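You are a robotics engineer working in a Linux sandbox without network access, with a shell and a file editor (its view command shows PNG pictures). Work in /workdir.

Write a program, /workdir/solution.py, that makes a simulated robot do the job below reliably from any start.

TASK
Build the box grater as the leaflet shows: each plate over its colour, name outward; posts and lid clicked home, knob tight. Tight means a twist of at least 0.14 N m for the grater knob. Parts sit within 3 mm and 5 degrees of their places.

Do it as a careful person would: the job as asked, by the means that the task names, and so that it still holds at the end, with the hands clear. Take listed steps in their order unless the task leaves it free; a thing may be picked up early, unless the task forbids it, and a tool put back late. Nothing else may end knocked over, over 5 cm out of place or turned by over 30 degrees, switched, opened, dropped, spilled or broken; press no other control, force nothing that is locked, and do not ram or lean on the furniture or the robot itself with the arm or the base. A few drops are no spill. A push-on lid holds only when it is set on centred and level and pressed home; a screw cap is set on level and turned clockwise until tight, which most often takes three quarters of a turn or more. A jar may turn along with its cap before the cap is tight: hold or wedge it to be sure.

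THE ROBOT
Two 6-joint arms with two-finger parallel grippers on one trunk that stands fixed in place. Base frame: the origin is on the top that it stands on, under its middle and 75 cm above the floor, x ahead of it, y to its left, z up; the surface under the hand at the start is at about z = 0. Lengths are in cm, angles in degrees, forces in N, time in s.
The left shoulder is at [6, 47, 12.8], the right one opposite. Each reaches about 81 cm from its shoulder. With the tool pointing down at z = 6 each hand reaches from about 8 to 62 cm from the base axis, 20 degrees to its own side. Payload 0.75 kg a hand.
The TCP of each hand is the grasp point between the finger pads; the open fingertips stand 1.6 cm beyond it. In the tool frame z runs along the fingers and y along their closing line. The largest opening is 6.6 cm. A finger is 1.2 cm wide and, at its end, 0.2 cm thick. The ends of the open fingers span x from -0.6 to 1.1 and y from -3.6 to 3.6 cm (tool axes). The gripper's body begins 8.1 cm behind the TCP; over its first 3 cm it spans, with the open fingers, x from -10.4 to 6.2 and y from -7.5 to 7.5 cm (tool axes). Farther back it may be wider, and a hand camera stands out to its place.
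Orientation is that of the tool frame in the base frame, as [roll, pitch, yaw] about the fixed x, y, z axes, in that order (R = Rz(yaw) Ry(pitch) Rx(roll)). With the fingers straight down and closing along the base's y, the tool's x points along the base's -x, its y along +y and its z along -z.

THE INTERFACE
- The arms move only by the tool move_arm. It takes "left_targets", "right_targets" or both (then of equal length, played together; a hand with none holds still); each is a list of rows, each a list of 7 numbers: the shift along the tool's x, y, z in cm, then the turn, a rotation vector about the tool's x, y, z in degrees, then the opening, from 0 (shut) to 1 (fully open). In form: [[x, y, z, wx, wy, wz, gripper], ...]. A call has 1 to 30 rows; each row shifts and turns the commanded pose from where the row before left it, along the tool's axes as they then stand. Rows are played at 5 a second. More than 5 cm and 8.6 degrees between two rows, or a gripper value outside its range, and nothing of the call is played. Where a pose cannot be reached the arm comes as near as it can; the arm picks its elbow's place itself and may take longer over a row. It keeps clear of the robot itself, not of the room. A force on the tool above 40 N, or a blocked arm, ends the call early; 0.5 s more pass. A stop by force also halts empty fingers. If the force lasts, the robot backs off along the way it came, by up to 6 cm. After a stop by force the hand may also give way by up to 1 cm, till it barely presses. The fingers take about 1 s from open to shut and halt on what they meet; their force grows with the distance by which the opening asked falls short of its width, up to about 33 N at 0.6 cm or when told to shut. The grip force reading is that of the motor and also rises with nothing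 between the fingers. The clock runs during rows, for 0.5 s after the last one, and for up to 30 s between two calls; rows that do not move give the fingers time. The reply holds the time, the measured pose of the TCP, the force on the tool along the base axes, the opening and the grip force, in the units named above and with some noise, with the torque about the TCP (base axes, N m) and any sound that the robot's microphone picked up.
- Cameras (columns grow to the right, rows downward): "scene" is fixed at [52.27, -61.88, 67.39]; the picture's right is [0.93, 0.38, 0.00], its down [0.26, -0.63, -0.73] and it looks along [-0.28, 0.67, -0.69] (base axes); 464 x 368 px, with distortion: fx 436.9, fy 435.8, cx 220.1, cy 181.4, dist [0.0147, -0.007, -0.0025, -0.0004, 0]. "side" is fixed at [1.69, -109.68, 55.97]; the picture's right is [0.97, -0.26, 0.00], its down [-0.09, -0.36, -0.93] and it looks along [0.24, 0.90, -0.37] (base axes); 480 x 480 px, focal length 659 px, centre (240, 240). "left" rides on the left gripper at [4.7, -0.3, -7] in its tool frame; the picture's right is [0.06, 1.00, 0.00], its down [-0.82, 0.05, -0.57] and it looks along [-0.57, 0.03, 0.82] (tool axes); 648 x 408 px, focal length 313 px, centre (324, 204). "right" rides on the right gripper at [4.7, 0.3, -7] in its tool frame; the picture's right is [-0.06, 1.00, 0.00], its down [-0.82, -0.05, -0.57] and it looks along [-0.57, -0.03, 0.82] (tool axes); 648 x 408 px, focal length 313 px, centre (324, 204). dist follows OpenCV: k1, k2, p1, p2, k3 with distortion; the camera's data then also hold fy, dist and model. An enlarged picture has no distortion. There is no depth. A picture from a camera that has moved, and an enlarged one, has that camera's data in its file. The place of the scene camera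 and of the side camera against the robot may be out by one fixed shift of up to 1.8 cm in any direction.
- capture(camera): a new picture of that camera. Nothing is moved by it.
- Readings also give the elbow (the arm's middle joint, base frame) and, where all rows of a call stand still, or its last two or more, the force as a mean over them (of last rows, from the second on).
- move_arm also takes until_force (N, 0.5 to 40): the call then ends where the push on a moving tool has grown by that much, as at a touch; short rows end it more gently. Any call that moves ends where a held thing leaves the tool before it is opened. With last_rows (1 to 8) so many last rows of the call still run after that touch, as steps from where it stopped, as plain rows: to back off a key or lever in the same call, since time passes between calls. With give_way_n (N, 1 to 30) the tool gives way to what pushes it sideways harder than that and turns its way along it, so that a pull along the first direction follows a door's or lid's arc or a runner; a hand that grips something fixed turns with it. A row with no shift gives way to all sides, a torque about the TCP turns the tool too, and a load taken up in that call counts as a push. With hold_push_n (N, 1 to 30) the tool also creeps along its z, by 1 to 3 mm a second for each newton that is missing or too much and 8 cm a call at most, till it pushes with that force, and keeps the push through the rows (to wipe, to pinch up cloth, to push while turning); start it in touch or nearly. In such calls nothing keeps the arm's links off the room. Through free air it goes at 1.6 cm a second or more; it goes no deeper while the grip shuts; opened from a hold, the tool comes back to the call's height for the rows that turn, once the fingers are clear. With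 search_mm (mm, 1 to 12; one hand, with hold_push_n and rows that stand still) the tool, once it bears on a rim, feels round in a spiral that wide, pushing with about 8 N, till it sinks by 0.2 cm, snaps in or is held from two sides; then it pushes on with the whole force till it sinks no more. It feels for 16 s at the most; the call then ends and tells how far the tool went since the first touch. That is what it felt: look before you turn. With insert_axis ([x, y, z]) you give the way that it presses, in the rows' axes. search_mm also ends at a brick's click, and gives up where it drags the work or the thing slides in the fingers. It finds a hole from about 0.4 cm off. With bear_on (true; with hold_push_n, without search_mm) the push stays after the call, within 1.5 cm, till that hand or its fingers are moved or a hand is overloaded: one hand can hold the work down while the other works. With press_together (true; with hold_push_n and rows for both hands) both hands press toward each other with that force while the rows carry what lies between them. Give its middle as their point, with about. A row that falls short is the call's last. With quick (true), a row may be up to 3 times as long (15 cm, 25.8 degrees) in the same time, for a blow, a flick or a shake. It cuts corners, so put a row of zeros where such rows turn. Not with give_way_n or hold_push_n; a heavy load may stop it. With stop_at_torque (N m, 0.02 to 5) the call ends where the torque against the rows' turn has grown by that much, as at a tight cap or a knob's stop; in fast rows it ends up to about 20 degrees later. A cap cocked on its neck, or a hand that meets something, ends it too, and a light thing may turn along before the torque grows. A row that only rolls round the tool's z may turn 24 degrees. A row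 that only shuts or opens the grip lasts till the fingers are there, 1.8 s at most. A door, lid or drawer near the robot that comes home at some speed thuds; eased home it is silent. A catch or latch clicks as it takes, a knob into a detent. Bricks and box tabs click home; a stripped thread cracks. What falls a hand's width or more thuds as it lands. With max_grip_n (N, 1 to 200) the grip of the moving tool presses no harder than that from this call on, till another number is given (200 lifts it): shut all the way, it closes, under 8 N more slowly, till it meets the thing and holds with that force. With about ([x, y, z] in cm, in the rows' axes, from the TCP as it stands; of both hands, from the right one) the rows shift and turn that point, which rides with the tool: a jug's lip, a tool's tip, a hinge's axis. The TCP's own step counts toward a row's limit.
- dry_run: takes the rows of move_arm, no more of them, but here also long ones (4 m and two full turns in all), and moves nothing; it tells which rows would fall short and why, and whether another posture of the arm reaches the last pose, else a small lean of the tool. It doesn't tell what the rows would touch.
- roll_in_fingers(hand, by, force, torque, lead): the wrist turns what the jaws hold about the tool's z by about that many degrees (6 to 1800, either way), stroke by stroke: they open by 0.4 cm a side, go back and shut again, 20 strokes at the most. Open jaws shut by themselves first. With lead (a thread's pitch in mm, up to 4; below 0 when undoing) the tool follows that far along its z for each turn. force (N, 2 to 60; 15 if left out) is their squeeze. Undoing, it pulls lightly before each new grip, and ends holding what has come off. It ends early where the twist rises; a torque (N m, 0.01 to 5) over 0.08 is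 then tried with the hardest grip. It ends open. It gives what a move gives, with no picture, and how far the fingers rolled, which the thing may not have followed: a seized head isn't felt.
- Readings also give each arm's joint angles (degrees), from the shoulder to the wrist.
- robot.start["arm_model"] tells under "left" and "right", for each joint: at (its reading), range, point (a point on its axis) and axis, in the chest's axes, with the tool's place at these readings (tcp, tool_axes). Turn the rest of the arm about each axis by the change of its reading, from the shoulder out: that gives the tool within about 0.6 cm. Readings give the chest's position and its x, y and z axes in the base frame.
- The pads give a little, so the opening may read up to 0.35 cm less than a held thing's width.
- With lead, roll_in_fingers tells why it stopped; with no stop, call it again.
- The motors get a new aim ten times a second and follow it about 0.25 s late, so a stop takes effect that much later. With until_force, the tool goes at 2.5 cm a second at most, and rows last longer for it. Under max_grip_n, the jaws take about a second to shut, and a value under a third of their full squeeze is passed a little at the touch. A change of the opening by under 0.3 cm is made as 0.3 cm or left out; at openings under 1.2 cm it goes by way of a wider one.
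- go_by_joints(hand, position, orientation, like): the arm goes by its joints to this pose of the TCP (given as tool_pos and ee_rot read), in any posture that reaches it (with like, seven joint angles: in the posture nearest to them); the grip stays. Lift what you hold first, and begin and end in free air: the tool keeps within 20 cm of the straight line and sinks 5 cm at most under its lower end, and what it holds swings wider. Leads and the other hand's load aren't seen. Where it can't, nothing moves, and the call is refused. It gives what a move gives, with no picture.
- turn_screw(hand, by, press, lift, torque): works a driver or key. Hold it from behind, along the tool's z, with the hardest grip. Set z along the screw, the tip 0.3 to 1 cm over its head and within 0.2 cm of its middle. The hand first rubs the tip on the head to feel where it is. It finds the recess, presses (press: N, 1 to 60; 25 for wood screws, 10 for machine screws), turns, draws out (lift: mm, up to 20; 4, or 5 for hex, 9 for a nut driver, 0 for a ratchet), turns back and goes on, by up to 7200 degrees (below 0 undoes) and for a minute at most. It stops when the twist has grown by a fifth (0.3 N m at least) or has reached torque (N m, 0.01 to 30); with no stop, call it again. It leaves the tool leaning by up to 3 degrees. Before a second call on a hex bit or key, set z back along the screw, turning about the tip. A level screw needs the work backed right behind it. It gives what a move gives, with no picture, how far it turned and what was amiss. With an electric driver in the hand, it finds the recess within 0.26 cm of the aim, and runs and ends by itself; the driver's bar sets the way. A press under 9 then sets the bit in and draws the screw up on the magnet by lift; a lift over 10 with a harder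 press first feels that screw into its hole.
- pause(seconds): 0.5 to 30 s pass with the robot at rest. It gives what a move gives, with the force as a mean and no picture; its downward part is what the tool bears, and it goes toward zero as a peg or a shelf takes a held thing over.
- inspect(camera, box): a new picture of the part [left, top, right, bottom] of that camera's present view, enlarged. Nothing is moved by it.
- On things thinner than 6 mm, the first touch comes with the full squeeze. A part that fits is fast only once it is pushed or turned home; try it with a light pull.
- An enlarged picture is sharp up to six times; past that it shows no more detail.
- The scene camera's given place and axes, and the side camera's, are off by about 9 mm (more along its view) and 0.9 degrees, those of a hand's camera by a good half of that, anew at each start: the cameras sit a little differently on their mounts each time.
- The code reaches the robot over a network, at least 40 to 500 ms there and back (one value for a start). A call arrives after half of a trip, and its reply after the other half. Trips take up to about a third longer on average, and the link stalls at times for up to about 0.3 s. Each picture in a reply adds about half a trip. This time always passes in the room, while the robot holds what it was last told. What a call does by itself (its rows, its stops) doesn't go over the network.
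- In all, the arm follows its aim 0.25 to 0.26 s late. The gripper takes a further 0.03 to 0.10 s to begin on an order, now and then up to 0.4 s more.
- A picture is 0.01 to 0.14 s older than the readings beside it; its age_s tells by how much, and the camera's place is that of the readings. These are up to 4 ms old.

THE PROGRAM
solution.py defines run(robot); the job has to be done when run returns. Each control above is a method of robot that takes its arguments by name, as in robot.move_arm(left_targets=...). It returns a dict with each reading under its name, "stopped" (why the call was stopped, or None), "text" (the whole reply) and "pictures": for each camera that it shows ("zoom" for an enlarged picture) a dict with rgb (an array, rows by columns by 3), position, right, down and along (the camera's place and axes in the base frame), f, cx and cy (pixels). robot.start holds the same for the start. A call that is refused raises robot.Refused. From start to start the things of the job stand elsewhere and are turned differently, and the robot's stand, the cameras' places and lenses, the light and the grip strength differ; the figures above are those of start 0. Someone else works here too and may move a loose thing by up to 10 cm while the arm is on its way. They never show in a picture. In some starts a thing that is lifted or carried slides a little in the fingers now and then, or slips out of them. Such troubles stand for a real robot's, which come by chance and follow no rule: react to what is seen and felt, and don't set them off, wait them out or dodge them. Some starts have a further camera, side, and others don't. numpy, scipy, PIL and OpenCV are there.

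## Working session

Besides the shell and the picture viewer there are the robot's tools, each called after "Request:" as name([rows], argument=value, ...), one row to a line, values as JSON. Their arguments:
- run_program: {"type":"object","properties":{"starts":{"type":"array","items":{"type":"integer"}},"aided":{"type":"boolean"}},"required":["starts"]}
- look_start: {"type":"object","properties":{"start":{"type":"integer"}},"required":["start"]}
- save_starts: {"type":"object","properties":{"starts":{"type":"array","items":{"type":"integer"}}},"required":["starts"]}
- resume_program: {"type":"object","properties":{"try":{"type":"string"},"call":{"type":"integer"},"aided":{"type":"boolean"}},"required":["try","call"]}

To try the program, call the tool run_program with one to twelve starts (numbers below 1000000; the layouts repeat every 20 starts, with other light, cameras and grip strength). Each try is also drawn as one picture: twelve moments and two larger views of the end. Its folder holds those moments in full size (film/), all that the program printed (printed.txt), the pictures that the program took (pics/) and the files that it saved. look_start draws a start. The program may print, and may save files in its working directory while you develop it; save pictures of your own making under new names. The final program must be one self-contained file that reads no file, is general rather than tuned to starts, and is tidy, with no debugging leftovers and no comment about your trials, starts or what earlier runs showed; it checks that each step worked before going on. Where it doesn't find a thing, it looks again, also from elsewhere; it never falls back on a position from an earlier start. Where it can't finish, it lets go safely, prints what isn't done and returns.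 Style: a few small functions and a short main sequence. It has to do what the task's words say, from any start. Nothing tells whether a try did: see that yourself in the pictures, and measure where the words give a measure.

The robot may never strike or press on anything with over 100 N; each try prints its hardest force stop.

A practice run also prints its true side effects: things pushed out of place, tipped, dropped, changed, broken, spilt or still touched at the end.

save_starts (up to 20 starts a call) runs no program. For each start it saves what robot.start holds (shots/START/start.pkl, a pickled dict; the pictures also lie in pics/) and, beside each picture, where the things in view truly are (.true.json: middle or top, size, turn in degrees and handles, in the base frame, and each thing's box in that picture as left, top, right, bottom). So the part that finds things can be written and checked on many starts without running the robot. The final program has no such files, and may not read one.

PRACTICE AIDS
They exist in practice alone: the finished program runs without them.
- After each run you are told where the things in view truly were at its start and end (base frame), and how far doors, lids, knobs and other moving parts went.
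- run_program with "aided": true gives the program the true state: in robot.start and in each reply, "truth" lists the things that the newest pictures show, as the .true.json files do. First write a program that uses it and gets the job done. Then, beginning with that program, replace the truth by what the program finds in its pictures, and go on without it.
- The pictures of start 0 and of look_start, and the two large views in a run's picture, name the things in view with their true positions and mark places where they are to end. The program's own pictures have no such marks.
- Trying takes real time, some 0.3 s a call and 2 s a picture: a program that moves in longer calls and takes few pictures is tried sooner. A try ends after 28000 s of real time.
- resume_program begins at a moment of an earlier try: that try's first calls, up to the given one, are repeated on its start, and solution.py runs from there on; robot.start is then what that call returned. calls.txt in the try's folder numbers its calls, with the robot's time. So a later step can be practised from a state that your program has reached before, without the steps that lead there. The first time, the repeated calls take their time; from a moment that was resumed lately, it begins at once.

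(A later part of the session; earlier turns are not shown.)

```bash
cd /workdir; ls; ls runs 2>/dev/null | tail -5; wc -l src/*.py; cat src/f_job.py
```

```text
dev
pics
runs
shots
solution.py
src
src_059
start0
064_start151
064_start173
064_start177
064_start179
064_start182
  133 src/a_geometry.py
  159 src/b_parts.py
  197 src/c_vision.py
  308 src/d_arms.py
  200 src/e_find.py
  504 src/f_job.py
 1501 total
# ---------------------------------------------------------------- handling

def comfort(cell, arm, part, held, way):
    """How comfortably a hand that holds the part so takes it along the way, and with which of its symmetries."""
    solids, gap = cell.obstacles(part), min(6.6, part.grasps[0].width + 1.5)
    paths = [[T @ turn @ inv(held) for T in way] for turn in part.turns]
    ease, k = max((cell.ease(arm, [back(path[0], 2), *path], gap, solids), k) for k, path in enumerate(paths))
    return ease, part.turns[k]


def best_grasp(cell, part, at, holds, way=None):
    """The ease, the arm and the grasp that take the part at a pose, and along the way if one is given."""
    solids, choices = cell.obstacles(part), []
    for arm, (rank, grasp) in product(cell.arms, enumerate(holds)):
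        T = at @ grasp.T
        ease = cell.ease(arm, [T, back(T, 5), lift(T, 3)], min(6.6, grasp.width + 2), solids)
        if ease > 0 and way:
            ease = min(ease, comfort(cell, arm, part, inv(grasp.T), way)[0])
        choices.append((ease * (1 - .3 * rank / len(holds)) * .5 ** part.tried.count(id(grasp)), arm, grasp))
    return max(choices, key=first)


def take(cell, arm, part, grasp):
    """Looks once more from close by, and closes the fingers on the part."""
    arm.grip(grasp.width + 2.4)
    cell.travel(arm, back(part.T @ grasp.T, 5))
    confirm(cell, part, arm.snap())
    arm.line(back(part.T @ grasp.T, 2))
    arm.settle(part.T @ grasp.T, within=.18)
    arm.grip(0)
    if abs(arm.gap - grasp.width) > min(.5, .7 * grasp.width):
        lose(part, f'the fingers missed the {part.name}')
    arm.part, arm.width, part.held, part.T = part, arm.gap, inv(grasp.T), None


def rise(cell, arm):
    """Lifts the held part straight up until it is clear of everything."""
    balls, solids = moved(arm.part.balls, arm.T @ arm.part.held), cell.obstacles()
    height = next((h for h in range(2, 20) if room(balls + [0, 0, h, 0], solids) > .5), 4)
    arm.line(lift(arm.T, height), .7)


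def release(arm):
    part, arm.part = arm.part, None
    part.T = arm.T @ part.held
    arm.relax()
    arm.grip(arm.gap + 2.2)
    arm.line(back(arm.T, 5))


def set_down(cell, arm):
    """Lowers the held part onto the table where there is most room, and lets go."""
    balls, clearance = arm.balls(arm.q), cell.gauge(arm)
    low = pose([*-arm.T[:2, 3], -.3 - (balls[:, 2] - balls[:, 3]).min()]) @ arm.T
    spots = [pose(spot) @ low for spot in lattice(range(16, 46, 3), range(-45, 46, 3), [0])]
    spots = [T for T in spots if min(arm.slack(arm.joints(lift(T, h))) for h in (0, 3)) > 0]
    T = max(spots, key=lambda T: clearance(arm.joints(lift(T, 3))), default=arm.T)
    cell.travel(arm, lift(T, 3))
    arm.line(T, .7)
    release(arm)


def held_fit(cell, arm, views, spread):
    """Fits the held part to the views; it may have slid or pivoted between the fingers."""
    def trial(pivot, slid):
        T, cov = arm.T @ pose(turn=[0, pivot, 0]) @ part.held, doubt(np.hypot(spread, slid), inv(part.held))
        if part.shape is POST:      # its roll hardly shows, but the flat fingers keep it square
            cov[5], cov[:, 5], cov[5, 5] = 0, 0, 1e-4
        seen = fit(part.shape, views, T, cov, cell.screens())
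        return seen.count * (seen.share - .75) - 2 * np.any(slid) - abs(pivot) / 30, seen

    part = arm.part
    trials = [trial(0, 0)]
    if trials[0][1].share < .97:
        trials += [trial(pivot, [1, 0, 1, 1, 6, 1]) for pivot in (0, -15, 15, -30, 30)]
    seen = max(trials, key=first)[1]
    if seen.share < .55:
        raise Trouble(f'the {part.name} is not seen well')
    part.held = inv(arm.T) @ seen.T


def measure(cell, arm):
    held_fit(cell, arm, [arm.snap()], [.25, .08, .25, .5, 2, .5])


def meeting(cell, giver, part, way):
    """Where the part can pass to the other hand: the giver's pose there, and the taker's grasp."""
    def elbow_room(grasp):
        near, far = (apart(load, moved(hand_balls(grasp.width + 2.4), back(grasp.T, d))) for d in (0, 5))
        return min(near + 1, 2 * far - 1.8) * .5 ** part.tried.count(id(grasp))

    taker, solids, best = giver.mate, cell.obstacles(), (0, None, None)
    load = moved(hand_balls(giver.gap), inv(part.held))
    holds = [(min(elbow_room(g), comfort(cell, taker, part, inv(g.T), way)[0]), g) for g in part.grasps]
    holds = holds if max(holds, key=first)[0] > 0 else [(elbow_room(g), g) for g in part.spares]
    points = lattice([30, 38], [-6, 6], [30])
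    for point, azimuth, tilt, roll in product(points, (-30, 0, 30), (30, 60, 90), range(0, 360, 45)):
        T = hand(point, azimuth - 90 * giver.sign, tilt) @ spin(roll)
        given = cell.ease(giver, [T], giver.gap, solids)
        for ease, grasp in holds:
            if min(given, ease) > best[0]:
                G = T @ part.held @ grasp.T
                ease = min(given, ease, cell.ease(taker, [G, back(G, 5)], 6.6, solids))
                best = (ease, T, grasp) if ease > best[0] else best
    return best[1:]


def hand_over(cell, giver, part, way):
    T, grasp = meeting(cell, giver, part, way)
    if grasp is None:
        raise Trouble(f'the {part.name} cannot be passed on')
    part.tried.append(id(grasp))
    cell.travel(giver, T)
    measure(cell, giver)
    part.T, giver.part = giver.T @ part.held, None
    try:
        take(cell, giver.mate, part, grasp)
    except Trouble:
        giver.part, part.T = part, None
        raise
    giver.grip(giver.gap + 2.2)
    giver.line(back(giver.T, 6))
    cell.park(giver)


def best_poke(cell, arms, points, tilts, shun=()):
    """The ease, the arm and the pose of the handiest way to set shut fingers on one of the points."""
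    solids = cell.obstacles() + list(shun)
    poses = [(arm, hand(point, azimuth, tilt) @ pose(-FINGERTIP))
             for tilt, arm, point, azimuth in product(tilts, arms, points, range(0, 360, 20))]
    return max(((cell.ease(arm, [lift(T, 1), lift(T, 3)], .1, solids), arm, T) for arm, T in poses), key=first)


def hover(cell, arm, T):
    """Brings shut fingers just over a pose."""
    cell.park(arm.mate)
    arm.grip(0)
    cell.travel(arm, lift(T, 3))
    arm.settle(lift(T, 1.2), within=.2)


def shove(cell, part):
    """Pushes a part that no hand can take toward where one can, with the fingertips set beside it."""
    middle, balls, solids = apply(part.T, part.middle), moved(part.balls, part.T), cell.obstacles(part)
    floor, choices = apply(part.T, part.shape.edges)[..., 2].min(), []
    for way in (apply(spin(a), [1, 0, 0]) for a in range(0, 360, 30)):
        behind = next(p for p in middle - np.outer(np.arange(1, 12, .4), way)
                      if room(np.array([[*p, 1.4]]), placed(part.shape.bulk, part.T)) > 0)
        ease, arm, T = best_poke(cell, cell.arms, [[*behind[:2], floor]], (0, 20, -20, 40, -40))
        if ease > 0 and all(room(moved(balls, pose(k * way)), solids) > room(balls, solids) - .8 for k in (2, 4, 6)):
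            gain = best_grasp(cell, part, pose(6 * way) @ part.T, part.grasps + part.spares)[0]
            choices.append((gain - norm(middle + 6 * way - TABLE.mean(0)) / 30, arm, T, way))
    if choices:
        _, arm, T, way = max(choices, key=first)
        hover(cell, arm, T)
        part.last, part.T = pose(6 * way) @ part.T, None
        arm.guide([(T, 2 * DOWN, 3), (pose(7.5 * way) @ T, 2 * DOWN + 2 * way, 15)], FINGERTIP)
        arm.line(lift(pose(-way) @ arm.T, 4))
        raise Trouble(f'the {part.name} has been pushed into the open')
    lose(part, f'no hand can take the {part.name}')


def choose(cell, part, way):
    """An arm and a grasp that can take the part along the way, else any that can lift it."""
    for holds, path in (part.grasps, way), (part.spares + part.grasps, None):
        ease, arm, grasp = best_grasp(cell, part, part.T, holds, path)
        if ease > 0:
            part.tried.append(id(grasp))
            return arm, grasp
    if cell.leaflet.T is None and find_leaflet(cell):
        return choose(cell, part, way)
    shove(cell, part)


def fetch(cell, part, way):
    """Gets the part into a hand that can take it along the way, and returns that arm."""
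    if part.T is not None:
        arm, grasp = choose(cell, part, way)
        cell.park(arm.mate)
        take(cell, arm, part, grasp)
        part.tried.clear()
        rise(cell, arm)
    for _ in range(3):
        arm = next(arm for arm in cell.arms if arm.part is part)
        if abs(arm.width - part.grasps[0].width) < .5 and comfort(cell, arm, part, part.held, way)[0] > -.3:
            return arm
        hand_over(cell, arm, part, way)
    raise Trouble(f'no hand can put the {part.name} in')


def watch(cell, arm, points, azimuth, tilt, distance):
    """A view of points on the grater, and the grater's pose in it."""
    view = cell.look(arm, points, azimuth, tilt, distance, cell.grater)
    load = placed(arm.mate.part.shape.solids, arm.mate.T @ arm.mate.part.held) if arm.mate.part else []
    seen = fit(cell.grater.shape, [view], cell.grater.T, doubt([.3, .3, .1, .3, .3, 1.5]), load)
    if seen.share < .55:
        lose(cell.grater, 'the base is not where it was')
    return view, seen.T


def align(cell, arm, mouth, site):
    """The other hand's camera measures where the grater stands and how the held part hangs over it."""
    grater = cell.grater
    sights = [watch(cell, arm.mate, apply(grater.T @ mouth, site.points), azimuth, site.tilt, site.distance)
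              for azimuth in {'left': (60, 130), 'right': (300, 215)}[arm.mate.side]]
    grater.T = flat(sights[0][1])
    for view, T in sights:
        view.C = grater.T @ inv(T) @ view.C
    held_fit(cell, arm, [view for view, _ in sights], [.3, .18, .3, .7, 2.5, .7])
    cell.park(arm.mate)


# ---------------------------------------------------------------- joining

def sunk(arm, mouth):
    return mouth[2, 3] - (arm.T @ arm.part.held)[2, 3]


def push(arm, steps):
    """Guides the held part through poses, each with a force and a count of rows."""
    arm.guide([(T @ inv(arm.part.held), force, rows) for T, force, rows in steps], arm.part.held[:3, 3])


def tap(arm, mouth, depth, need):
    """Lowers the held part level into its mouth, lightly, so that it stays on the rim if it is off."""
    for _ in range(3):
        arm.settle(lift(mouth, .3) @ inv(arm.part.held), arm.part.held[:3, 3], (.08, .08, .27))
        push(arm, [(lift(mouth, -.1), ZERO, 1), (lift(mouth, -depth), ZERO, 1)])
        if sunk(arm, mouth) > need:
            return
        need = max(need, sunk(arm, mouth) + .12)
        arm.line(lift(mouth, .6) @ inv(arm.part.held))
    raise Trouble(f'the {arm.part.name} does not go in')


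def press(arm, T, tip):
    """Presses down at the tip, harder step by step, until the click is heard."""
    with suppress(Trouble):
        for force in (10, 16, 21, 25, 29):
            if 'snap' not in arm.sounds:
                arm.guide([(T, force * DOWN, 3)], tip)


def enter_post(cell, arm, mouth):
    """Dips the leaning post's low corner into the socket, draws it to that side and rights it."""
    def leaning(corner, gap, z, angle):
        at = mouth @ pose(corner * (.95 - gap) + [0, 0, z], np.cross(corner, DOWN) * angle)
        return at @ pose(-.9 * corner) @ inv(held)

    held, solids = arm.part.held, cell.obstacles()
    corner = max(lattice([-1, 1], [-1, 1], [0]),
                 key=lambda c: cell.ease(arm, [leaning(c, 0, z, 12) for z in (-.8, 1)], 1.8, solids))
    tip, side = apply(held, .9 * corner), mouth[:3, :3] @ corner
    arm.settle(leaning(corner, .3, .35, 11), tip, (.15, .15, .3))
    arm.guide([(leaning(corner, .3, -.3, 11), 1.5 * DOWN, 4),
               (leaning(corner, -.08, -.45, 11), .7 * side + DOWN, 5),
               (leaning(corner, 0, -.7, 3), .3 * side + 1.5 * DOWN, 5),
               (leaning(corner, .05, -1.2, 0), 3 * DOWN, 4)], tip)
    if sunk(arm, mouth) < .7:
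        raise Trouble('the post does not go in')
    press(arm, lift(mouth, -1.7) @ inv(held), held[:3, 3])


def enter_plate(cell, arm, mouth):
    tap(arm, mouth, .8, .5)
    for depth, force, rows in (2.5, 0, 4), (7, 0, 6), (13, 0, 8), (14.6, 2, 4):
        push(arm, [(lift(mouth, -depth), force * DOWN, rows)])
        if sunk(arm, mouth) < depth - .8:
            raise Trouble('the plate sticks')


def enter_lid(cell, arm, mouth):
    tap(arm, mouth, .8, .35)
    press(arm, lift(mouth, -.9) @ inv(arm.part.held), arm.part.held[:3, 3])


def enter_knob(cell, arm, mouth):
    tap(arm, mouth, .7, .22)
    push(arm, [(lift(mouth, -.8), 4 * DOWN, 2)])


def press_on(cell, top):
    _, arm, T = best_poke(cell, cell.arms, apply(cell.grater.T, [top]), (0, 20))
    hover(cell, arm, T)
    cell.sounds.discard('snap')
    press(arm, T, FINGERTIP)
    arm.line(lift(T, 4))


def click_home(cell, part, top):
    """Where the part slid in the fingers before it clicked, presses on its top."""
    if 'snap' not in cell.sounds:
        press_on(cell, top)
    if 'snap' not in cell.sounds:
        raise Trouble(f'the {part.name} does not click')


def twist_knob(cell, arm, knob):
    """One stroke on the knob; whether it came tight."""
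    arm.roll(-168, 23)
    confirm(cell, knob, arm.snap(), [.3, .3, .1, .3, .3, .01])
    arm.settle(arm.tool(np.r_[arm.joints(hand(knob.T[:3, 3] + [0, 0, 3], 180, 0))[:5], -168]))
    arm.grip(0)
    if abs(arm.gap - 4.7) > .4:
        lose(knob, 'the fingers missed the knob')
    arm.guide([(arm.T, 6 * DOWN, 2)])
    twists = []
    try:
        arm.roll(168, 12, stop_at_torque=.25)
    except Trouble:
        arm.guide([(arm.T, 6 * DOWN, 2)])
        while len(twists) < 8 and arm.aim[5] < 168 and sum(twist > .5 for twist in twists) < 2:
            arm.roll(arm.aim[5] + 3, 3)
            twists.append(arm.twist)
    arm.relax()
    arm.grip(6.6)
    return sum(twist > .5 for twist in twists) > 1


def tighten(cell, knob, top):
    """The left hand holds the lid down, clear of the right one, which screws the knob on."""
    arm, spots = cell.right, [apply(cell.grater.T @ spin(a), [4.5, 0, 17.95]) for a in SQUARE]
    sweep = placed([drum(4, 22.5, 31), drum(7, 27, 31), drum(12, 31, 60)], cell.grater.T)
    _, holder, T = best_poke(cell, [cell.left], spots, (70, -70, 62, -62), sweep)
    hover(cell, holder, T)
    holder.guide([(T, 4 * DOWN, 3), (T, 16 * DOWN, 4)], FINGERTIP)
    arm.jaw = 1.0
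    cell.travel(arm, hand(knob.T[:3, 3] + [0, 0, 7], 235, 0))
    tight = any(twist_knob(cell, arm, knob) for _ in range(10))
    arm.line(lift(arm.T, 4))
    holder.line(lift(back(T, 2), 2))
    confirm(cell, knob, arm.snap(), [.3, .3, .1, .3, .3, .01])
    if not tight or knob.T[2, 3] + 3.8 > top[2] + .35:
        raise Trouble('the knob does not come tight')


# How a part goes in and is made fast, how deep its seat lies under its mouth, and how the other hand looks at that.
Site = namedtuple('Site', 'enter fasten depth points tilt distance')
POST_SITE = Site(enter_post, click_home, 1.6, np.vstack([lattice([-1, 1], [-1, 1], [-1, 3]), [0, 0, 18]]), 25, 23)
PLATE_SITE = Site(enter_plate, None, 14.4, lattice([-1, 1], [-5, 5], [-2, 6]), 45, 22)
LID_SITE = Site(enter_lid, click_home, .75, lattice([-6, 6], [-6, 6], [-5, 3]), 30, 25)
KNOB_SITE = Site(enter_knob, tighten, 1.15, lattice([-4, 4], [-4, 4], [-3, 4]), 45, 18)


def press_again(cell):
    """Where a catch was heard to pop open, presses on all that stands out on top of the grater."""
    for top in cell.tops if 'pop' in cell.sounds else ():
        press_on(cell, top)
    cell.sounds.discard('pop')


def seated(part, T):
    """Whether the part is at that pose, or seems to have sunk below it."""
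    off = apply(part.T, part.middle) - apply(T, part.middle)
    return norm(off[:2]) < 1.5 and off[2] < 1.5 and part.T[2, 2] > .98


def astray(arm, T):
    """How far the held part is from a pose; five degrees count as a centimetre."""
    return norm(unpose(inv(T) @ arm.T @ arm.part.held) / [1, 1, 1, 5, 5, 5])


def way_in(T, site):
    return [lift(T, h) for h in (0, site.depth / 2, site.depth + 1.4)]


def carry(cell, arm, T):
    """Carries the held part to a pose; at the end of the arm's reach it stops a little short."""
    inward = np.r_[arm.shoulder[:2] - T[:2, 3], 0] / 50
    goals = [pose(k * inward) @ T @ inv(arm.part.held) for k in range(4)]
    cell.park(arm.mate)
    cell.travel(arm, max(goals, key=lambda P: min(3, arm.slack(arm.joints(P)))))


def insert(cell, part, seat, site):
    grater, way = cell.grater, way_in(cell.grater.T @ seat, site)
    arm = fetch(cell, part, way)
    mouth = lift(seat, site.depth) @ comfort(cell, arm, part, part.held, way)[1]
    if astray(arm, grater.T @ mouth) > 4:
        carry(cell, arm, lift(grater.T @ mouth, 3))
    measure(cell, arm)
    arm.line(lift(grater.T @ mouth, 1) @ inv(part.held))
    align(cell, arm, mouth, site)
    if astray(arm, lift(grater.T @ mouth, 1)) > 1.3:
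        raise Trouble(f'the {part.name} is not over its place')
    cell.sounds.discard('snap')
    site.enter(cell, arm, grater.T @ mouth)
    release(arm)
    confirm(cell, part, arm.snap())


def install(cell, part, seat, site):
    """Puts the part into its seat on the grater, sees that it is there, and makes it fast."""
    if part.T is None and all(arm.part is not part for arm in cell.arms):
        home = cell.grater.T @ seat
        part.last = home if norm(part.last[:2, 3] - home[:2, 3]) < 1.5 else part.last
        find_again(cell, part)
    if part.T is None or not seated(part, cell.grater.T @ seat):
        insert(cell, part, seat, site)
    if not seated(part, cell.grater.T @ seat):
        raise Trouble(f'the {part.name} is not in its place')
    top = apply(seat, [0, 0, part.shape.edges[..., 2].max()])
    if site.fasten:
        site.fasten(cell, part, top)
        cell.tops = [other for other in cell.tops if other[2] > top[2] - 1] + [top]
    cell.parts.remove(part)
    cell.grater.shape = cell.grater.shape.plus(part.shape, seat)


# ---------------------------------------------------------------- the job

TRIES = 10
POST_SEATS = [pose([x, y, 1.4]) for y, x in product((-4.5, 4.5), repeat=2)]
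PLATE_SEATS = {colour: spin(90 * SIDES.index(colour)) @ pose([4.5, 0, 3])
               for colour in ('blue', 'orange', 'yellow', 'red')}


def handiness(arm, B):
    """How well, in degrees of the joints, the arm reaches the plates' grooves and the knob on a base that stands so."""
    holds = [grasp.T for grasp in new_plate('red').grasps]
    tasks = [[[back(B @ seat @ T, 2), *way_in(B @ seat @ T, PLATE_SITE)] for T in holds]
             for seat in PLATE_SEATS.values()]
    tasks.append([[hand(B[:3, 3] + [0, 0, z], 235, 0) for z in (22.5, 28)]])
    return min(max(min(arm.slack(arm.joints(T)) for T in way) for way in ways) for ways in tasks)


def place_base(cell):
    """Slides and turns the base a little, if the arm could not reach all its sides."""
    base, arm, solids = cell.grater, cell.right, cell.obstacles(cell.grater)
    places = [(pose([x, y, 0]) @ base.T @ spin(a), np.hypot(x, y) + a / 8)
              for x, y, a in product(range(-3, 4), np.arange(0, -3.1, -.5), range(0, 22, 7)) if np.hypot(x, y) < 4]
    if handiness(arm, base.T) > 4:
        return
    goal = max((p for p in places if not p[1] or room(moved(base.balls, p[0]), cell.boards) > -.6),
               key=lambda p: min(8, handiness(arm, p[0])) - .3 * p[1])[0]
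    way = base.T, lift(base.T, 5), goal
    grasp = max(base.grasps, key=lambda g: cell.ease(arm, [B @ g.T for B in way], 6, solids))
    cell.park(arm.mate)
    take(cell, arm, base, grasp)
    arm.line(lift(goal, .1) @ inv(base.held), .5)
    arm.settle(goal @ inv(base.held), base.held[:3, 3], .3)
    release(arm)
    base.last, base.T = flat(base.T), None
    find_base_again(cell)


def clear_hands(cell):
    """After trouble: notes what has been lost and gets the hands into the open."""
    for arm in cell.arms:
        if arm.slipped:
            arm.part.last, arm.part = flat(arm.T @ arm.part.held), None
        if arm.part is cell.grater:
            release(arm)
        elif arm.part:
            rise(cell, arm)
        elif cell.gauge(arm)(arm.q) < 1 or arm.jaw == 0:
            arm.grip(max(arm.gap + 2, 4))
            arm.line(back(arm.T, 5))


def recover(cell):
    clear_hands(cell)
    if cell.grater.T is None and cell.boards:
        find_base_again(cell)


def attempt(cell, step, *args):
    """Does a step, going on from wherever a trouble left it."""
    for k in range(TRIES):
        try:
            if k:
                recover(cell)
            return step(cell, *args)
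        except (Trouble, cell.left.robot.Refused) as trouble:
            reason = trouble
    raise Trouble(reason)


def build(cell):
    attempt(cell, find_base)
    posts, plates, lid, knob = attempt(cell, survey)
    attempt(cell, place_base)
    steps = ([(post, seat, POST_SITE) for post, seat in zip(posts, POST_SEATS)]
             + [(plates[colour], seat, PLATE_SITE) for colour, seat in PLATE_SEATS.items()]
             + [(lid, pose([0, 0, 16.65]), LID_SITE), (knob, pose([0, 0, 19.8]), KNOB_SITE)])
    for step in steps:
        attempt(cell, install, *step)
        attempt(cell, press_again)


def run(robot):
    cell = Cell(robot)
    try:
        build(cell)
        print('The grater is built.')
    except Trouble as trouble:
        print(f'Stopped: {trouble}. Not done:', ', '.join(part.name for part in cell.parts[1:]) or 'everything')
        with suppress(Trouble, robot.Refused):
            clear_hands(cell)
    for arm in cell.arms:
        with suppress(Trouble, robot.Refused):
            if arm.part:
                set_down(cell, arm)
            cell.park(arm)
```

```bash
cd /workdir; cat src/d_arms.py; cat dev/t33.py; cat dev/t34.py
```

```text
# ---------------------------------------------------------------- the arms

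LIMITS = np.array([[-20, 76], [-45, 69], [22, 148], [-174, 174], [8, 125], [-174, 174]])
STIFFNESS = np.array([1.3, 4.28, 4.06, 1.09, 1.6, .44])     # of the joints, N m a degree
DRAG = np.array([.3, .19, .18, .08, .07, .31])              # the lead, in degrees, that overcomes their friction
FINGERTIP = np.array([0, 0, 1.6])
FINGER = [(.3, .8, .9), (.7, -1, 1.2), (1.2, -3.5, 1.8), (1.4, -6.2, 2.2)]
PALM = [(x, y, -10.3, 2.8) for x in (3.6, -.5) for y in (-5, 0, 5)] + [
    (-4.5, 0, -10.5, 3.2), (-7.8, 0, -11, 3.4), (4.7, 0, -7.5, 1.3), (0, 0, -15, 4.5), (0, 0, -20, 4.5)]


def hand_balls(gap):
    return np.array([(0, side * (gap / 2 + y), z, r) for side in (-1, 1) for y, z, r in FINGER] + PALM)


def hand_solids(gap):
    sections = (1.6, -.7, .8, .3), (-3, -1.5, 1.8, 1.8), (-6.5, -2, 2.6, 3.4)
    fingers = [hull([(x, side * (gap / 2 + .2 + y), z) for z, *xs, thick in sections for x in xs for y in (0, thick)])
               for side in (-1, 1)]
    return fingers + [block(3.3, 7.5, -14, -8.3, .7), block(4.5, 3, -14, -8.1, -6), block(4, 4, -24, -12)]


def camera_pose(picture):
    T = pose(picture['position'])
    T[:3, :3] = Rotation.from_matrix(np.column_stack([picture[k] for k in ('right', 'down', 'along')])).as_matrix()
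    return T


def bounded(aims):
    return np.clip(aims, -174.7, LIMITS[:, 1] + .7)


class Arm:
    """One arm. Its joints are soft, so the motors are aimed beyond them to bear weight, friction and pushes."""

    def __init__(self, robot, side, sounds):
        self.robot, self.side, self.sign, self.sounds = robot, side, 1 if side == 'right' else -1, sounds
        self.shoulder = np.array([6, -47 * self.sign, 12.8])
        self.zero, self.bias, self.push = np.zeros(6), np.zeros(6), ZERO
        self.jaw, self.part, self.width, self.mate, self.aim = 1.0, None, 0, None, None
        self.take(robot.start)
        self.mount = self.given_mount = inv(self.T) @ camera_pose(robot.start['pictures'][side])

    def links(self, q):
        """The poses of the elbow, the wrist and the tool."""
        elbow = spin(self.sign * q[0], self.shoulder) @ pose(turn=[0, q[1], 0]) @ pose([5.95, 0, 30], [0, q[2], 0])
        wrist = elbow @ spin(self.sign * q[3], [0, 0, 30]) @ pose(turn=[0, q[4], 0])
        return elbow, wrist, wrist @ spin(self.sign * q[5], [0, 0, 19.98])

    def tool(self, q):
        return self.links(q)[2]

    def joints(self, T):
        """The joint angles for a pose of the tool, or None."""
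        x, y, z = T[:3, 3] - 19.98 * T[:3, 2] - self.shoulder
        upper, crook = np.hypot(5.95, 30), np.arctan2(5.95, 30)
        cosine = (x * x + y * y + z * z - upper ** 2 - 900) / (60 * upper)
        if abs(cosine) > 1:
            return None
        bend = np.arccos(cosine)
        rise = np.arctan2(np.hypot(x, y), z) - np.arctan2(30 * np.sin(bend), upper + 30 * cosine)
        q = np.degrees([np.arctan2(y, x), rise - crook, bend + crook])
        M = (rot([0, 0, q[0]]) @ rot([0, q[1] + q[2], 0])).T @ T[:3, :3]
        wrist = np.arctan2([M[1, 2], np.hypot(M[0, 2], M[1, 2]), M[2, 1]], [M[0, 2], M[2, 2], -M[2, 0]])
        return np.concatenate([q, np.degrees(wrist)]) * [self.sign, 1, 1, self.sign, 1, self.sign]

    def slack(self, q):
        """How far, in degrees, the motors keep from where the arm stops being useful."""
        if q is None:
            return -99
        aim = q - self.zero + self.bias
        return (np.minimum(aim - LIMITS[:, 0], LIMITS[:, 1] - aim) * [2, 1, 1, 1, 1, 1]).min()

    def sag(self, q, force=ZERO, tip=ZERO):
        """How far the motors' aims must lie beyond the joints to bear the arm and push with the tip."""
        def energy(q):
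            elbow, wrist, T = self.links(q)
            return 4.87 * elbow[2, 3] + 8.03 * wrist[2, 3] + 52.2 * T[2, 2] - 6.3 * T[2, 0] + apply(T, tip) @ force
        return np.array([energy(q + d) - energy(q - d) for d in .05 * np.eye(6)]) * 5.73 / STIFFNESS

    def take(self, reply):
        T = pose(reply[self.side + '_tool_pos'])
        T[:3, :3] = Rotation.from_euler('xyz', reply[self.side + '_ee_rot'], degrees=True).as_matrix()
        q = self.joints(T)
        self.read = np.delete(reply[self.side + '_joint angles'], 2) if q is None else q
        self.gap, self.twist = reply[self.side + '_opening'], reply[self.side + '_torque'][2]
        self.sounds.update(re.findall('snap|pop', ' '.join(re.findall('^heard.*', reply['text'], re.M))))

    @property
    def q(self):
        return self.read + self.zero

    @property
    def T(self):
        return self.tool(self.q)

    @property
    def slipped(self):
        return self.part and self.gap < .6 * self.width

    def balls(self, q, gap=None):
        """Balls that cover the hand, the arm and the load; with a gap, those of the empty hand so far open."""
        elbow, wrist, T = self.links(q)
        crook = apply(elbow @ pose(turn=[0, -q[2], 0]), [-5.95, 0, 0])
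        arm = np.r_[np.linspace(wrist[:3, 3], elbow[:3, 3], 6), np.linspace(crook, self.shoulder, 6)[:3]]
        load = [moved(self.part.balls, T @ self.part.held)] if self.part and not gap else []
        return np.vstack([moved(hand_balls(gap or max(self.gap, 6.6 * self.jaw)), T), np.c_[arm, [4] * 9], *load])

    def sync(self):
        """Gives the motors an aim that is known: the one that keeps the arm where it is."""
        aim = bounded(self.read + self.sag(self.read) + self.bias)
        T = self.tool(aim)
        self.take(self.robot.go_by_joints(hand=self.side, position=T[:3, 3].tolist(), orientation=Rotation.from_matrix(
            T[:3, :3]).as_euler('xyz', degrees=True).tolist()))
        self.aim, self.push = aim, ZERO

    def play(self, rows, **how):
        for k in range(0, len(rows), 30):
            targets = [[*map(float, row), self.jaw] for row in rows[k:k + 30]]
            reply = self.robot.move_arm(**{self.side + '_targets': targets}, **how)
            self.take(reply)
            if reply['stopped'] or 'out of reach' in reply['text']:
                self.aim = None
                raise Trouble(reply['stopped'] or 'the arm fell short')
            if self.slipped:
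                self.aim = None
                raise Trouble(f'the {self.part.name} has slipped out')

    def follow(self, path, forces=None, tip=ZERO):
        """Goes through joint angles, a row each. With forces it ends pushing, else at rest."""
        if any(q is None for q in path):
            raise Trouble('out of reach')
        if self.aim is None:
            self.sync()
        at, aims, rows = self.q, [self.aim], []
        for k, q in enumerate(path):
            way = np.sign(q - at) * (abs(q - at) > .04)
            at, sag = np.where(way, q, at), self.sag(q, ZERO if forces is None else forces[k], tip)
            calm = q - self.zero + self.bias + sag
            aims.append(calm + way * (DRAG + .46 * abs(sag)))
        aims = bounded(aims + [aims[-1]] * 2 + [calm] * (forces is None))
        poses = [self.tool(q) for q in aims]
        for A, B in zip(poses, poses[1:]):
            step = unpose(inv(A) @ B)
            steps = [A, *between(A, B, int(max(norm(step[:3]) / 4.8, norm(step[3:]) / 8.4)) + 1)]
            rows += [unpose(inv(P) @ Q) for P, Q in zip(steps, steps[1:])]
        self.play(rows)
        self.aim, self.push = aims[-1], ZERO if forces is None else forces[-1]
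        if forces is None:
            self.bias = self.bias + .25 * np.clip(path[-1] - self.q, -.5, .5) * abs(way)

    def line(self, T, pace=1.5):
        """Goes straight toward a pose, as far as the arm reaches."""
        step, least = unpose(inv(self.T) @ T), min(-3, self.slack(self.q) - 1)
        path = map(self.joints, between(self.T, T, int(max(norm(step[:3]), norm(step[3:]) / 3) / pace) + 1))
        self.follow(list(takewhile(lambda q: self.slack(q) > least, path)) or [self.q])

    def settle(self, T, tip=ZERO, within=(.12, .12, .12)):
        """Goes to a pose and corrects until the tip is there."""
        if self.slack(self.joints(T)) < -3:
            raise Trouble('out of reach')
        for _ in range(8):
            self.line(T)
            if norm((apply(T, tip) - apply(self.T, tip)) / within) < 1:
                break

    def guide(self, steps, tip=ZERO):
        """Moves in contact. Each step is a pose, the force with which the tip pushes there, and a count of rows."""
        path, forces, at = [], [self.push], self.T
        for T, force, n in steps:
            path += [self.joints(P @ pose(-tip)) for P in between(at @ pose(tip), T @ pose(tip), n)]
            forces += list(np.linspace(forces[-1], force, n + 1)[1:])
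            at = T
        self.follow(path, forces[1:], tip)

    def relax(self):
        self.guide([(self.T, ZERO, 3)])

    def roll(self, angle, pace, **how):
        """Turns the last joint alone to an angle, so many degrees a row."""
        turn = angle - self.aim[5]
        rows = int(abs(turn) / pace) + 1
        self.play([[0, 0, 0, 0, 0, self.sign * turn / rows]] * rows, **how)
        self.aim[5] = angle

    def grip(self, gap):
        self.jaw = min(1.0, gap / 6.6)
        self.play([np.zeros(6)])

    def snap(self, points=None, margin=15):
        """A picture of the hand's camera, enlarged around the points if some are given."""
        if points is None:
            picture = self.robot.capture(camera=self.side)['pictures'][self.side]
        else:
            x, middle = apply(inv(self.T @ self.mount), points), np.array([324, 204])
            u = x[:, :2] / np.maximum(x[:, 2:], 1) * 313 + middle
            half = middle * np.clip(max((np.ptp(u, axis=0) / 2 + margin) / middle), 1 / 6, 1)
            centre = np.clip((u.min(0) + u.max(0)) / 2, half, 2 * middle - half)
            box = [int(v) for v in (*(centre - half), *(centre + half))]
            picture = self.robot.inspect(camera=self.side, box=box)['pictures']['zoom']
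        q = self.joints(camera_pose(picture) @ inv(self.given_mount))
        self.read = self.read if q is None else q
        hands = [s for arm in (self, self.mate) for s in placed(hand_solids(arm.gap), arm.T)]
        return View(picture, self.T @ self.mount, hands)


class Cell:
    """Both arms, what is known to stand around them, and the ways between."""

    def __init__(self, robot):
        self.sounds = set()
        self.arms = self.left, self.right = Arm(robot, 'left', self.sounds), Arm(robot, 'right', self.sounds)
        self.left.mate, self.right.mate = self.right, self.left
        self.room = [block(200, 200, -50, 0), block(5, 5, 0, 100, -1), block(200, 20, 0, 200, 0, 78.5)]
        self.room += [s for arm in self.arms for s in placed([drum(10, -13, -10), drum(6, -10, 2)], pose(arm.shoulder))]
        self.fixtures = [block(22, 45, 0, 17, 36, -5), block(20, 60, 0, 27, 70)]     # unseen yet
        self.grater, self.leaflet, self.boards, self.tops = new_base(), new_leaflet(), [], []
        self.parts = [self.grater]

    def obstacles(self, but=None):
        standing = [p for p in self.parts if p.T is not None and p is not but]
        return self.room + self.fixtures + [s for p in standing for s in placed(p.shape.bulk, p.T)]

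    def screens(self, but=None):
        standing = [p for p in self.parts if p.T is not None and p is not but]
        return self.boards + [s for p in standing for s in placed(p.shape.solids, p.T)]

    def gauge(self, arm):
        """A function that tells how clear of everything the arm is at given joint angles."""
        solids, mate = self.obstacles(), arm.mate.balls(arm.mate.q)

        def clearance(q):
            balls = arm.balls(q)
            return min(room(balls, solids), apart(balls, mate) - 1)
        return clearance

    def route(self, arm, T):
        """Joint angles, close together, along a free way to the pose."""
        start, goal, clearance, rng = arm.q, arm.joints(T), self.gauge(arm), np.random.default_rng(1)
        if arm.slack(goal) < 0 or clearance(goal) < -.3:
            raise Trouble('no room for the hand')
        ends = [(q, clearance(q) - .3) for q in (start, goal)]

        def leg(a, b):
            return list(np.linspace(a, b, int((abs(a - b) * [1, 1, .8, .5, .5, .3]).max() / 1.5) + 2)[1:])

        def free(path, need):
            return all(clearance(q) >= min(need, *(c + need * abs(q - end).max() / 15 for end, c in ends))
                       for q in rng.permutation(path))

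        def detour(q, need, k):
            P = arm.tool(q)
            for _ in range(20):
                shift = rng.normal(0, min(k / 3, 5), 3) + [0, 0, rng.uniform(0, min(3 + 2 * k, 18))]
                via = arm.joints(pose(shift) @ P @ pose([0, 0, -rng.uniform(0, min(k, 12))], rng.normal(0, k / 2, 3)))
                if arm.slack(via) > 0 and free(leg(q, via), need):
                    return via
            return q

        for need in (2, 1, .4):
            outs, ins = [start], [goal]
            for k in range(1, 25):
                for a, b in [(a, ins[-1]) for a in outs] + [(outs[-1], b) for b in ins[:-1]]:
                    if free(leg(a, b), need):
                        return [start] + leg(start, a) + leg(a, b) + leg(b, goal)
                outs.append(detour(start, need, k))
                ins.append(detour(goal, need, k))
        raise Trouble('no free way')

    def travel(self, arm, T):
        path = np.array(self.route(arm, T))
        poses = [arm.tool(q) for q in path]
        steps = np.array([unpose(inv(A) @ B) for A, B in zip(poses, poses[1:])])
        way = np.r_[0, np.cumsum(np.maximum(norm(steps[:, :3], axis=1), norm(steps[:, 3:], axis=1) / 2.2) + 1e-6)]
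        rows = np.arange(1, int(way[-1] / 2.8) + 3)
        done = np.cumsum(np.minimum(3, np.minimum(rows, rows[::-1])))
        arm.follow(np.column_stack([np.interp(done / done[-1] * way[-1], way, angles) for angles in path.T]))

    def park(self, arm):
        T = hand([33, -31 * arm.sign, 31], 180 + 25 * arm.sign, 15)
        if norm(arm.T[:3, 3] - T[:3, 3]) > 2:
            self.travel(arm, T)

    def look(self, arm, points, azimuth, tilt, distance, at=None, margin=15):
        """Moves a camera as near as can be to that view of the points, and takes the picture."""
        arm.jaw, places = 1.0, []
        clearance, screens = self.gauge(arm), self.obstacles(at)[1:] + placed(hand_solids(arm.mate.gap), arm.mate.T)
        options = lattice(range(-90, 91, 10), range(-40, 21, 10), (-4, 0, 3, 6, 10))
        for cost, (swing, lean, farther) in sorted(zip((abs(options) / [15, 12, 4]).sum(1), options.tolist())):
            if len(places) > 3 and cost > min(places)[0] + 1:
                break
            sight = apply(arm.mount, [0, -min(6.5, .3 * (distance + farther)), .96 * (distance + farther)])
            T = hand(points.mean(0), azimuth + swing, tilt + lean) @ pose(-sight)
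            if arm.slack(arm.joints(T)) > 3 and clearance(arm.joints(T)) > 2:
                places.append((cost + 12 * hidden(points, (T @ arm.mount)[:3, 3], screens, .1).mean(), len(places), T))
        if not places:
            raise Trouble('no place to look from')
        self.travel(arm, min(places)[2])
        return arm.snap(points, margin)

    def ease(self, arm, poses, gap, solids):
        """How comfortably, up to 2, the hand takes these poses among the solids; not at all below 0."""
        path = [arm.joints(T) for T in poses]
        reach = min(2, min(map(arm.slack, path)) / 10)
        space = min(2, *(room(arm.balls(q, gap), solids) + .3 for q in path)) if reach > -.5 else -5
        return 2 * reach * space / (reach + space) if min(reach, space) > 0 else min(reach, space)


from off import *
for f in sorted(glob.glob('/workdir/runs/06*_start*/s03.pkl')):
    run=f.split('/')[3]
    if int(run[:3])<63 or int(run.split('start')[1])%20 not in (2,4,6,12,13,17,19): continue
    try: cell,_=state(run,3)
    except Exception as e: continue
    base,arm=cell.grater,cell.right
    places = [(pose([x, y, 0]) @ base.T @ spin(a), np.hypot(x, y) + a / 8,(x,y,a))
              for x, y, a in product(range(-3, 4), np.arange(0, -3.1, -.5), range(0, 22, 7)) if np.hypot(x, y) < 4]
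    h0=handiness(arm,base.T)
    if h0>4: print(run,'stay',round(h0,1)); continue
    L=[(min(8,handiness(arm,p[0]))-.3*p[1],handiness(arm,p[0]),p[2]) for p in places if not p[1] or room(moved(base.balls, p[0]), cell.boards) > -.6]
    b=max(L); B=pose([*b[2][:2],0])@base.T@spin(b[2][2]); worst=min(handiness(arm,pose([x,y,0])@B@spin(a)) for x,y,a in product((-.4,.4),(0,.7),(-3,3)))
    print(run,round(h0,1),np.round(b[1],1),np.array(b[2]),"worst",round(worst,1))
from off import *
for run in ('064_start173','063_start153','064_start177','063_start159','063_start157'):
    cell,res=state(run,10); B=cell.grater.T; print(run,unpose(B)[[0,1,5]],cell.right.zero,cell.right.bias)
    p=new_plate('yellow'); seat=PLATE_SEATS['yellow']
    for arm in cell.arms:
        for g,name in zip(p.grasps,[(a,t) for t in (10,15,20,25,30,0) for a in (270,90)]):
            s=[arm.slack(arm.joints(lift(B@seat@g.T,h))) for h in (0,15.4,15.9,16.4,17.4)]
            if s[1]>0: print('  ',arm.side,name,np.round(s,1),'room',round(room(arm.balls(arm.joints(B@seat@g.T),2.7),cell.obstacles()),2), np.round(arm.joints(lift(B@seat@g.T,15.4))))
```

```bash
cd /workdir/dev; cat off.py | head -60; time python3 t33.py; python3 t34.py
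```

```text
import sys; sys.path.insert(0,'/workdir/dev')
from main import *
import pickle,glob
np.set_printoptions(precision=2, suppress=True, linewidth=200)
def load(run,n):
    f=glob.glob(f'/workdir/runs/{run}/v{n:03d}.pkl')[0]; p,C,s=pickle.load(open(f,'rb')); p['rgb']=cv2.imdecode(p['rgb'],1); v=View(p,C,s); v.n=n; return v
def overlay(v, shape, T, others=(), im=None, col=(255,0,255)):
    im = np.ascontiguousarray(v.rgb[..., ::-1]) if im is None else im; E = visible(shape, v, T, others)
    for a, b in (v.pixel(apply(T, E)) * 16 if len(E) else []):
        cv2.line(im, tuple(a.astype(int)), tuple(b.astype(int)), col, 1, cv2.LINE_AA, 4)
    return im
def sheet(ims,cols=2,out='/workdir/dev/m1.png',scale=1):
    ims=[cv2.resize(i,(int(648*scale),int(408*scale)),interpolation=cv2.INTER_AREA) for i in ims]; ims+=[0*ims[0]]*(-len(ims)%cols)
    cv2.imwrite(out,np.vstack([np.hstack(ims[k:k+cols]) for k in range(0,len(ims),cols)]))
if __name__=='__main__':
    ims=[]
    for a in sys.argv[2:]:
        if ':' in a: run,a=a.split(':')
        o=sorted(glob.glob(f'/workdir/runs/{run}/o{int(a.rstrip("r")):03d}*.jpg')) if not a.endswith('r') else []
        ims+=[cv2.imread(f) for f in o] or [np.ascontiguousarray(load(run,int(a.rstrip('r'))).rgb[...,::-1])]
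    c=int(sys.argv[1]); sheet(ims,c,scale=min(1,2.4/c))
import types,time
_m=sys.modules['sol']=types.ModuleType('sol')
for _c in (Arm, Cell, Part, Shape, Grasp, Fit): setattr(_m,_c.__name__,_c)
def state(run,st):
    c=Cell.__new__(Cell); c.__dict__,res,n=pickle.load(open(glob.glob(f'/workdir/runs/{run}/s{st:02d}.pkl')[0],'rb'))
    for p in c.parts[1:]:
        new = new_plate(p.name.split()[0]) if 'plate' in p.name else new_post() if p.name == 'post' else new_lid() if p.name == 'lid' else new_knob()
        p.__dict__ = dict(new.__dict__, T=p.T, last=p.last, held=p.held)
    return c,res
063_start153 -99 4.0 [ 1. -3. 21.] worst -4.2
063_start157 -99 3.5 [ 0.  -1.5 21. ] worst -3.7
063_start159 -99 5.0 [-3.  -2.5  7. ] worst -0.1
063_start162 stay 4.4
063_start164 3.6 8.3 [ 0. -1.  0.] worst 3.1
063_start192 1.9 10.4 [ 0. -1.  0.] worst 2.2
063_start206 -99 8.3 [-2.  -1.5  0. ] worst 5.7
064_start173 -99 3.5 [ 1.  -2.5 21. ] worst -99
064_start177 -99 3.8 [ 0.  -1.5 21. ] worst -1.3
064_start179 -99 5.2 [-3.  -2.5  7. ] worst 0.1
064_start182 stay 5.4
064_start173 [27.15 -3.26 20.95] [-0.08  0.01  0.1   0.22 -0.96 -1.5 ] [-0.01 -0.03  0.22 -0.02 -0.2   0.17]
   right (90, 20) [  4.1   4.1   4.1  -0.2 -99. ] room 0.6 [ 74.  32.  31. -16. 105.  47.]
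   right (90, 25) [1. 1. 1. 1. 1.] room 0.32 [ 75.  26.  41. -20.  97.  49.]
063_start153 [27.7  -3.78 20.64] [-0.43 -0.01  0.17  0.25 -0.97 -0.89] [ 0.    0.32 -0.8   0.04  0.27 -0.11]
   right (90, 20) [  5.    5.    5.    2.7 -99. ] room 0.6 [ 73.  30.  33. -16. 104.  47.]
   right (90, 25) [1.9 1.9 1.9 1.9 1.9] room 0.32 [ 75.  25.  43. -20.  96.  49.]
064_start177 [27.31 -3.42 22.06] [ 0.88 -0.36  0.23 -0.89 -3.44  2.06] [-0.04  0.02 -0.05  0.11  0.04 -0.03]
   right (90, 20) [  6.6   6.6   6.6   3.1 -99. ] room 0.6 [ 74.  30.  33. -16. 103.  46.]
   right (90, 25) [3.5 3.5 3.5 3.5 3.5] room 0.32 [ 75.  25.  43. -20.  96.  48.]
   right (90, 30) [0.3 0.3 0.3 0.3 0.3] room 0.05 [ 77.  22.  50. -24.  90.  51.]
063_start159 [28.61 -4.6   6.52] [ 1.13  0.18  0.04 -3.07 -1.19  1.91] [-0.1   0.41 -0.65  0.2   0.35 -0.18]
   right (90, 25) [  7.7   7.5   3.6  -1.6 -99. ] room 0.32 [ 73.  33.  30. -24. 105.  58.]
   right (90, 30) [4.3 4.3 4.3 4.3 4.2] room 0.05 [ 75.  29.  39. -28.  99.  61.]
063_start157 [27.58 -3.29 22.07] [ 0.76 -0.23  0.18 -0.83 -3.43  1.39] [-0.02 -0.16  0.34  0.1  -0.2  -0.03]
   right (90, 20) [  6.9   6.9   5.7   0.9 -99. ] room 0.6 [ 73.  31.  31. -16. 104.  46.]
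   right (90, 25) [3.8 3.8 3.8 3.8 3.8] room 0.32 [ 75.  26.  42. -20.  96.  48.]
   right (90, 30) [0.6 0.6 0.6 0.6 0.6] room 0.05 [ 76.  22.  49. -24.  90.  51.]
real	0m26.949s
user	0m27.072s
sys	0m0.028s
```

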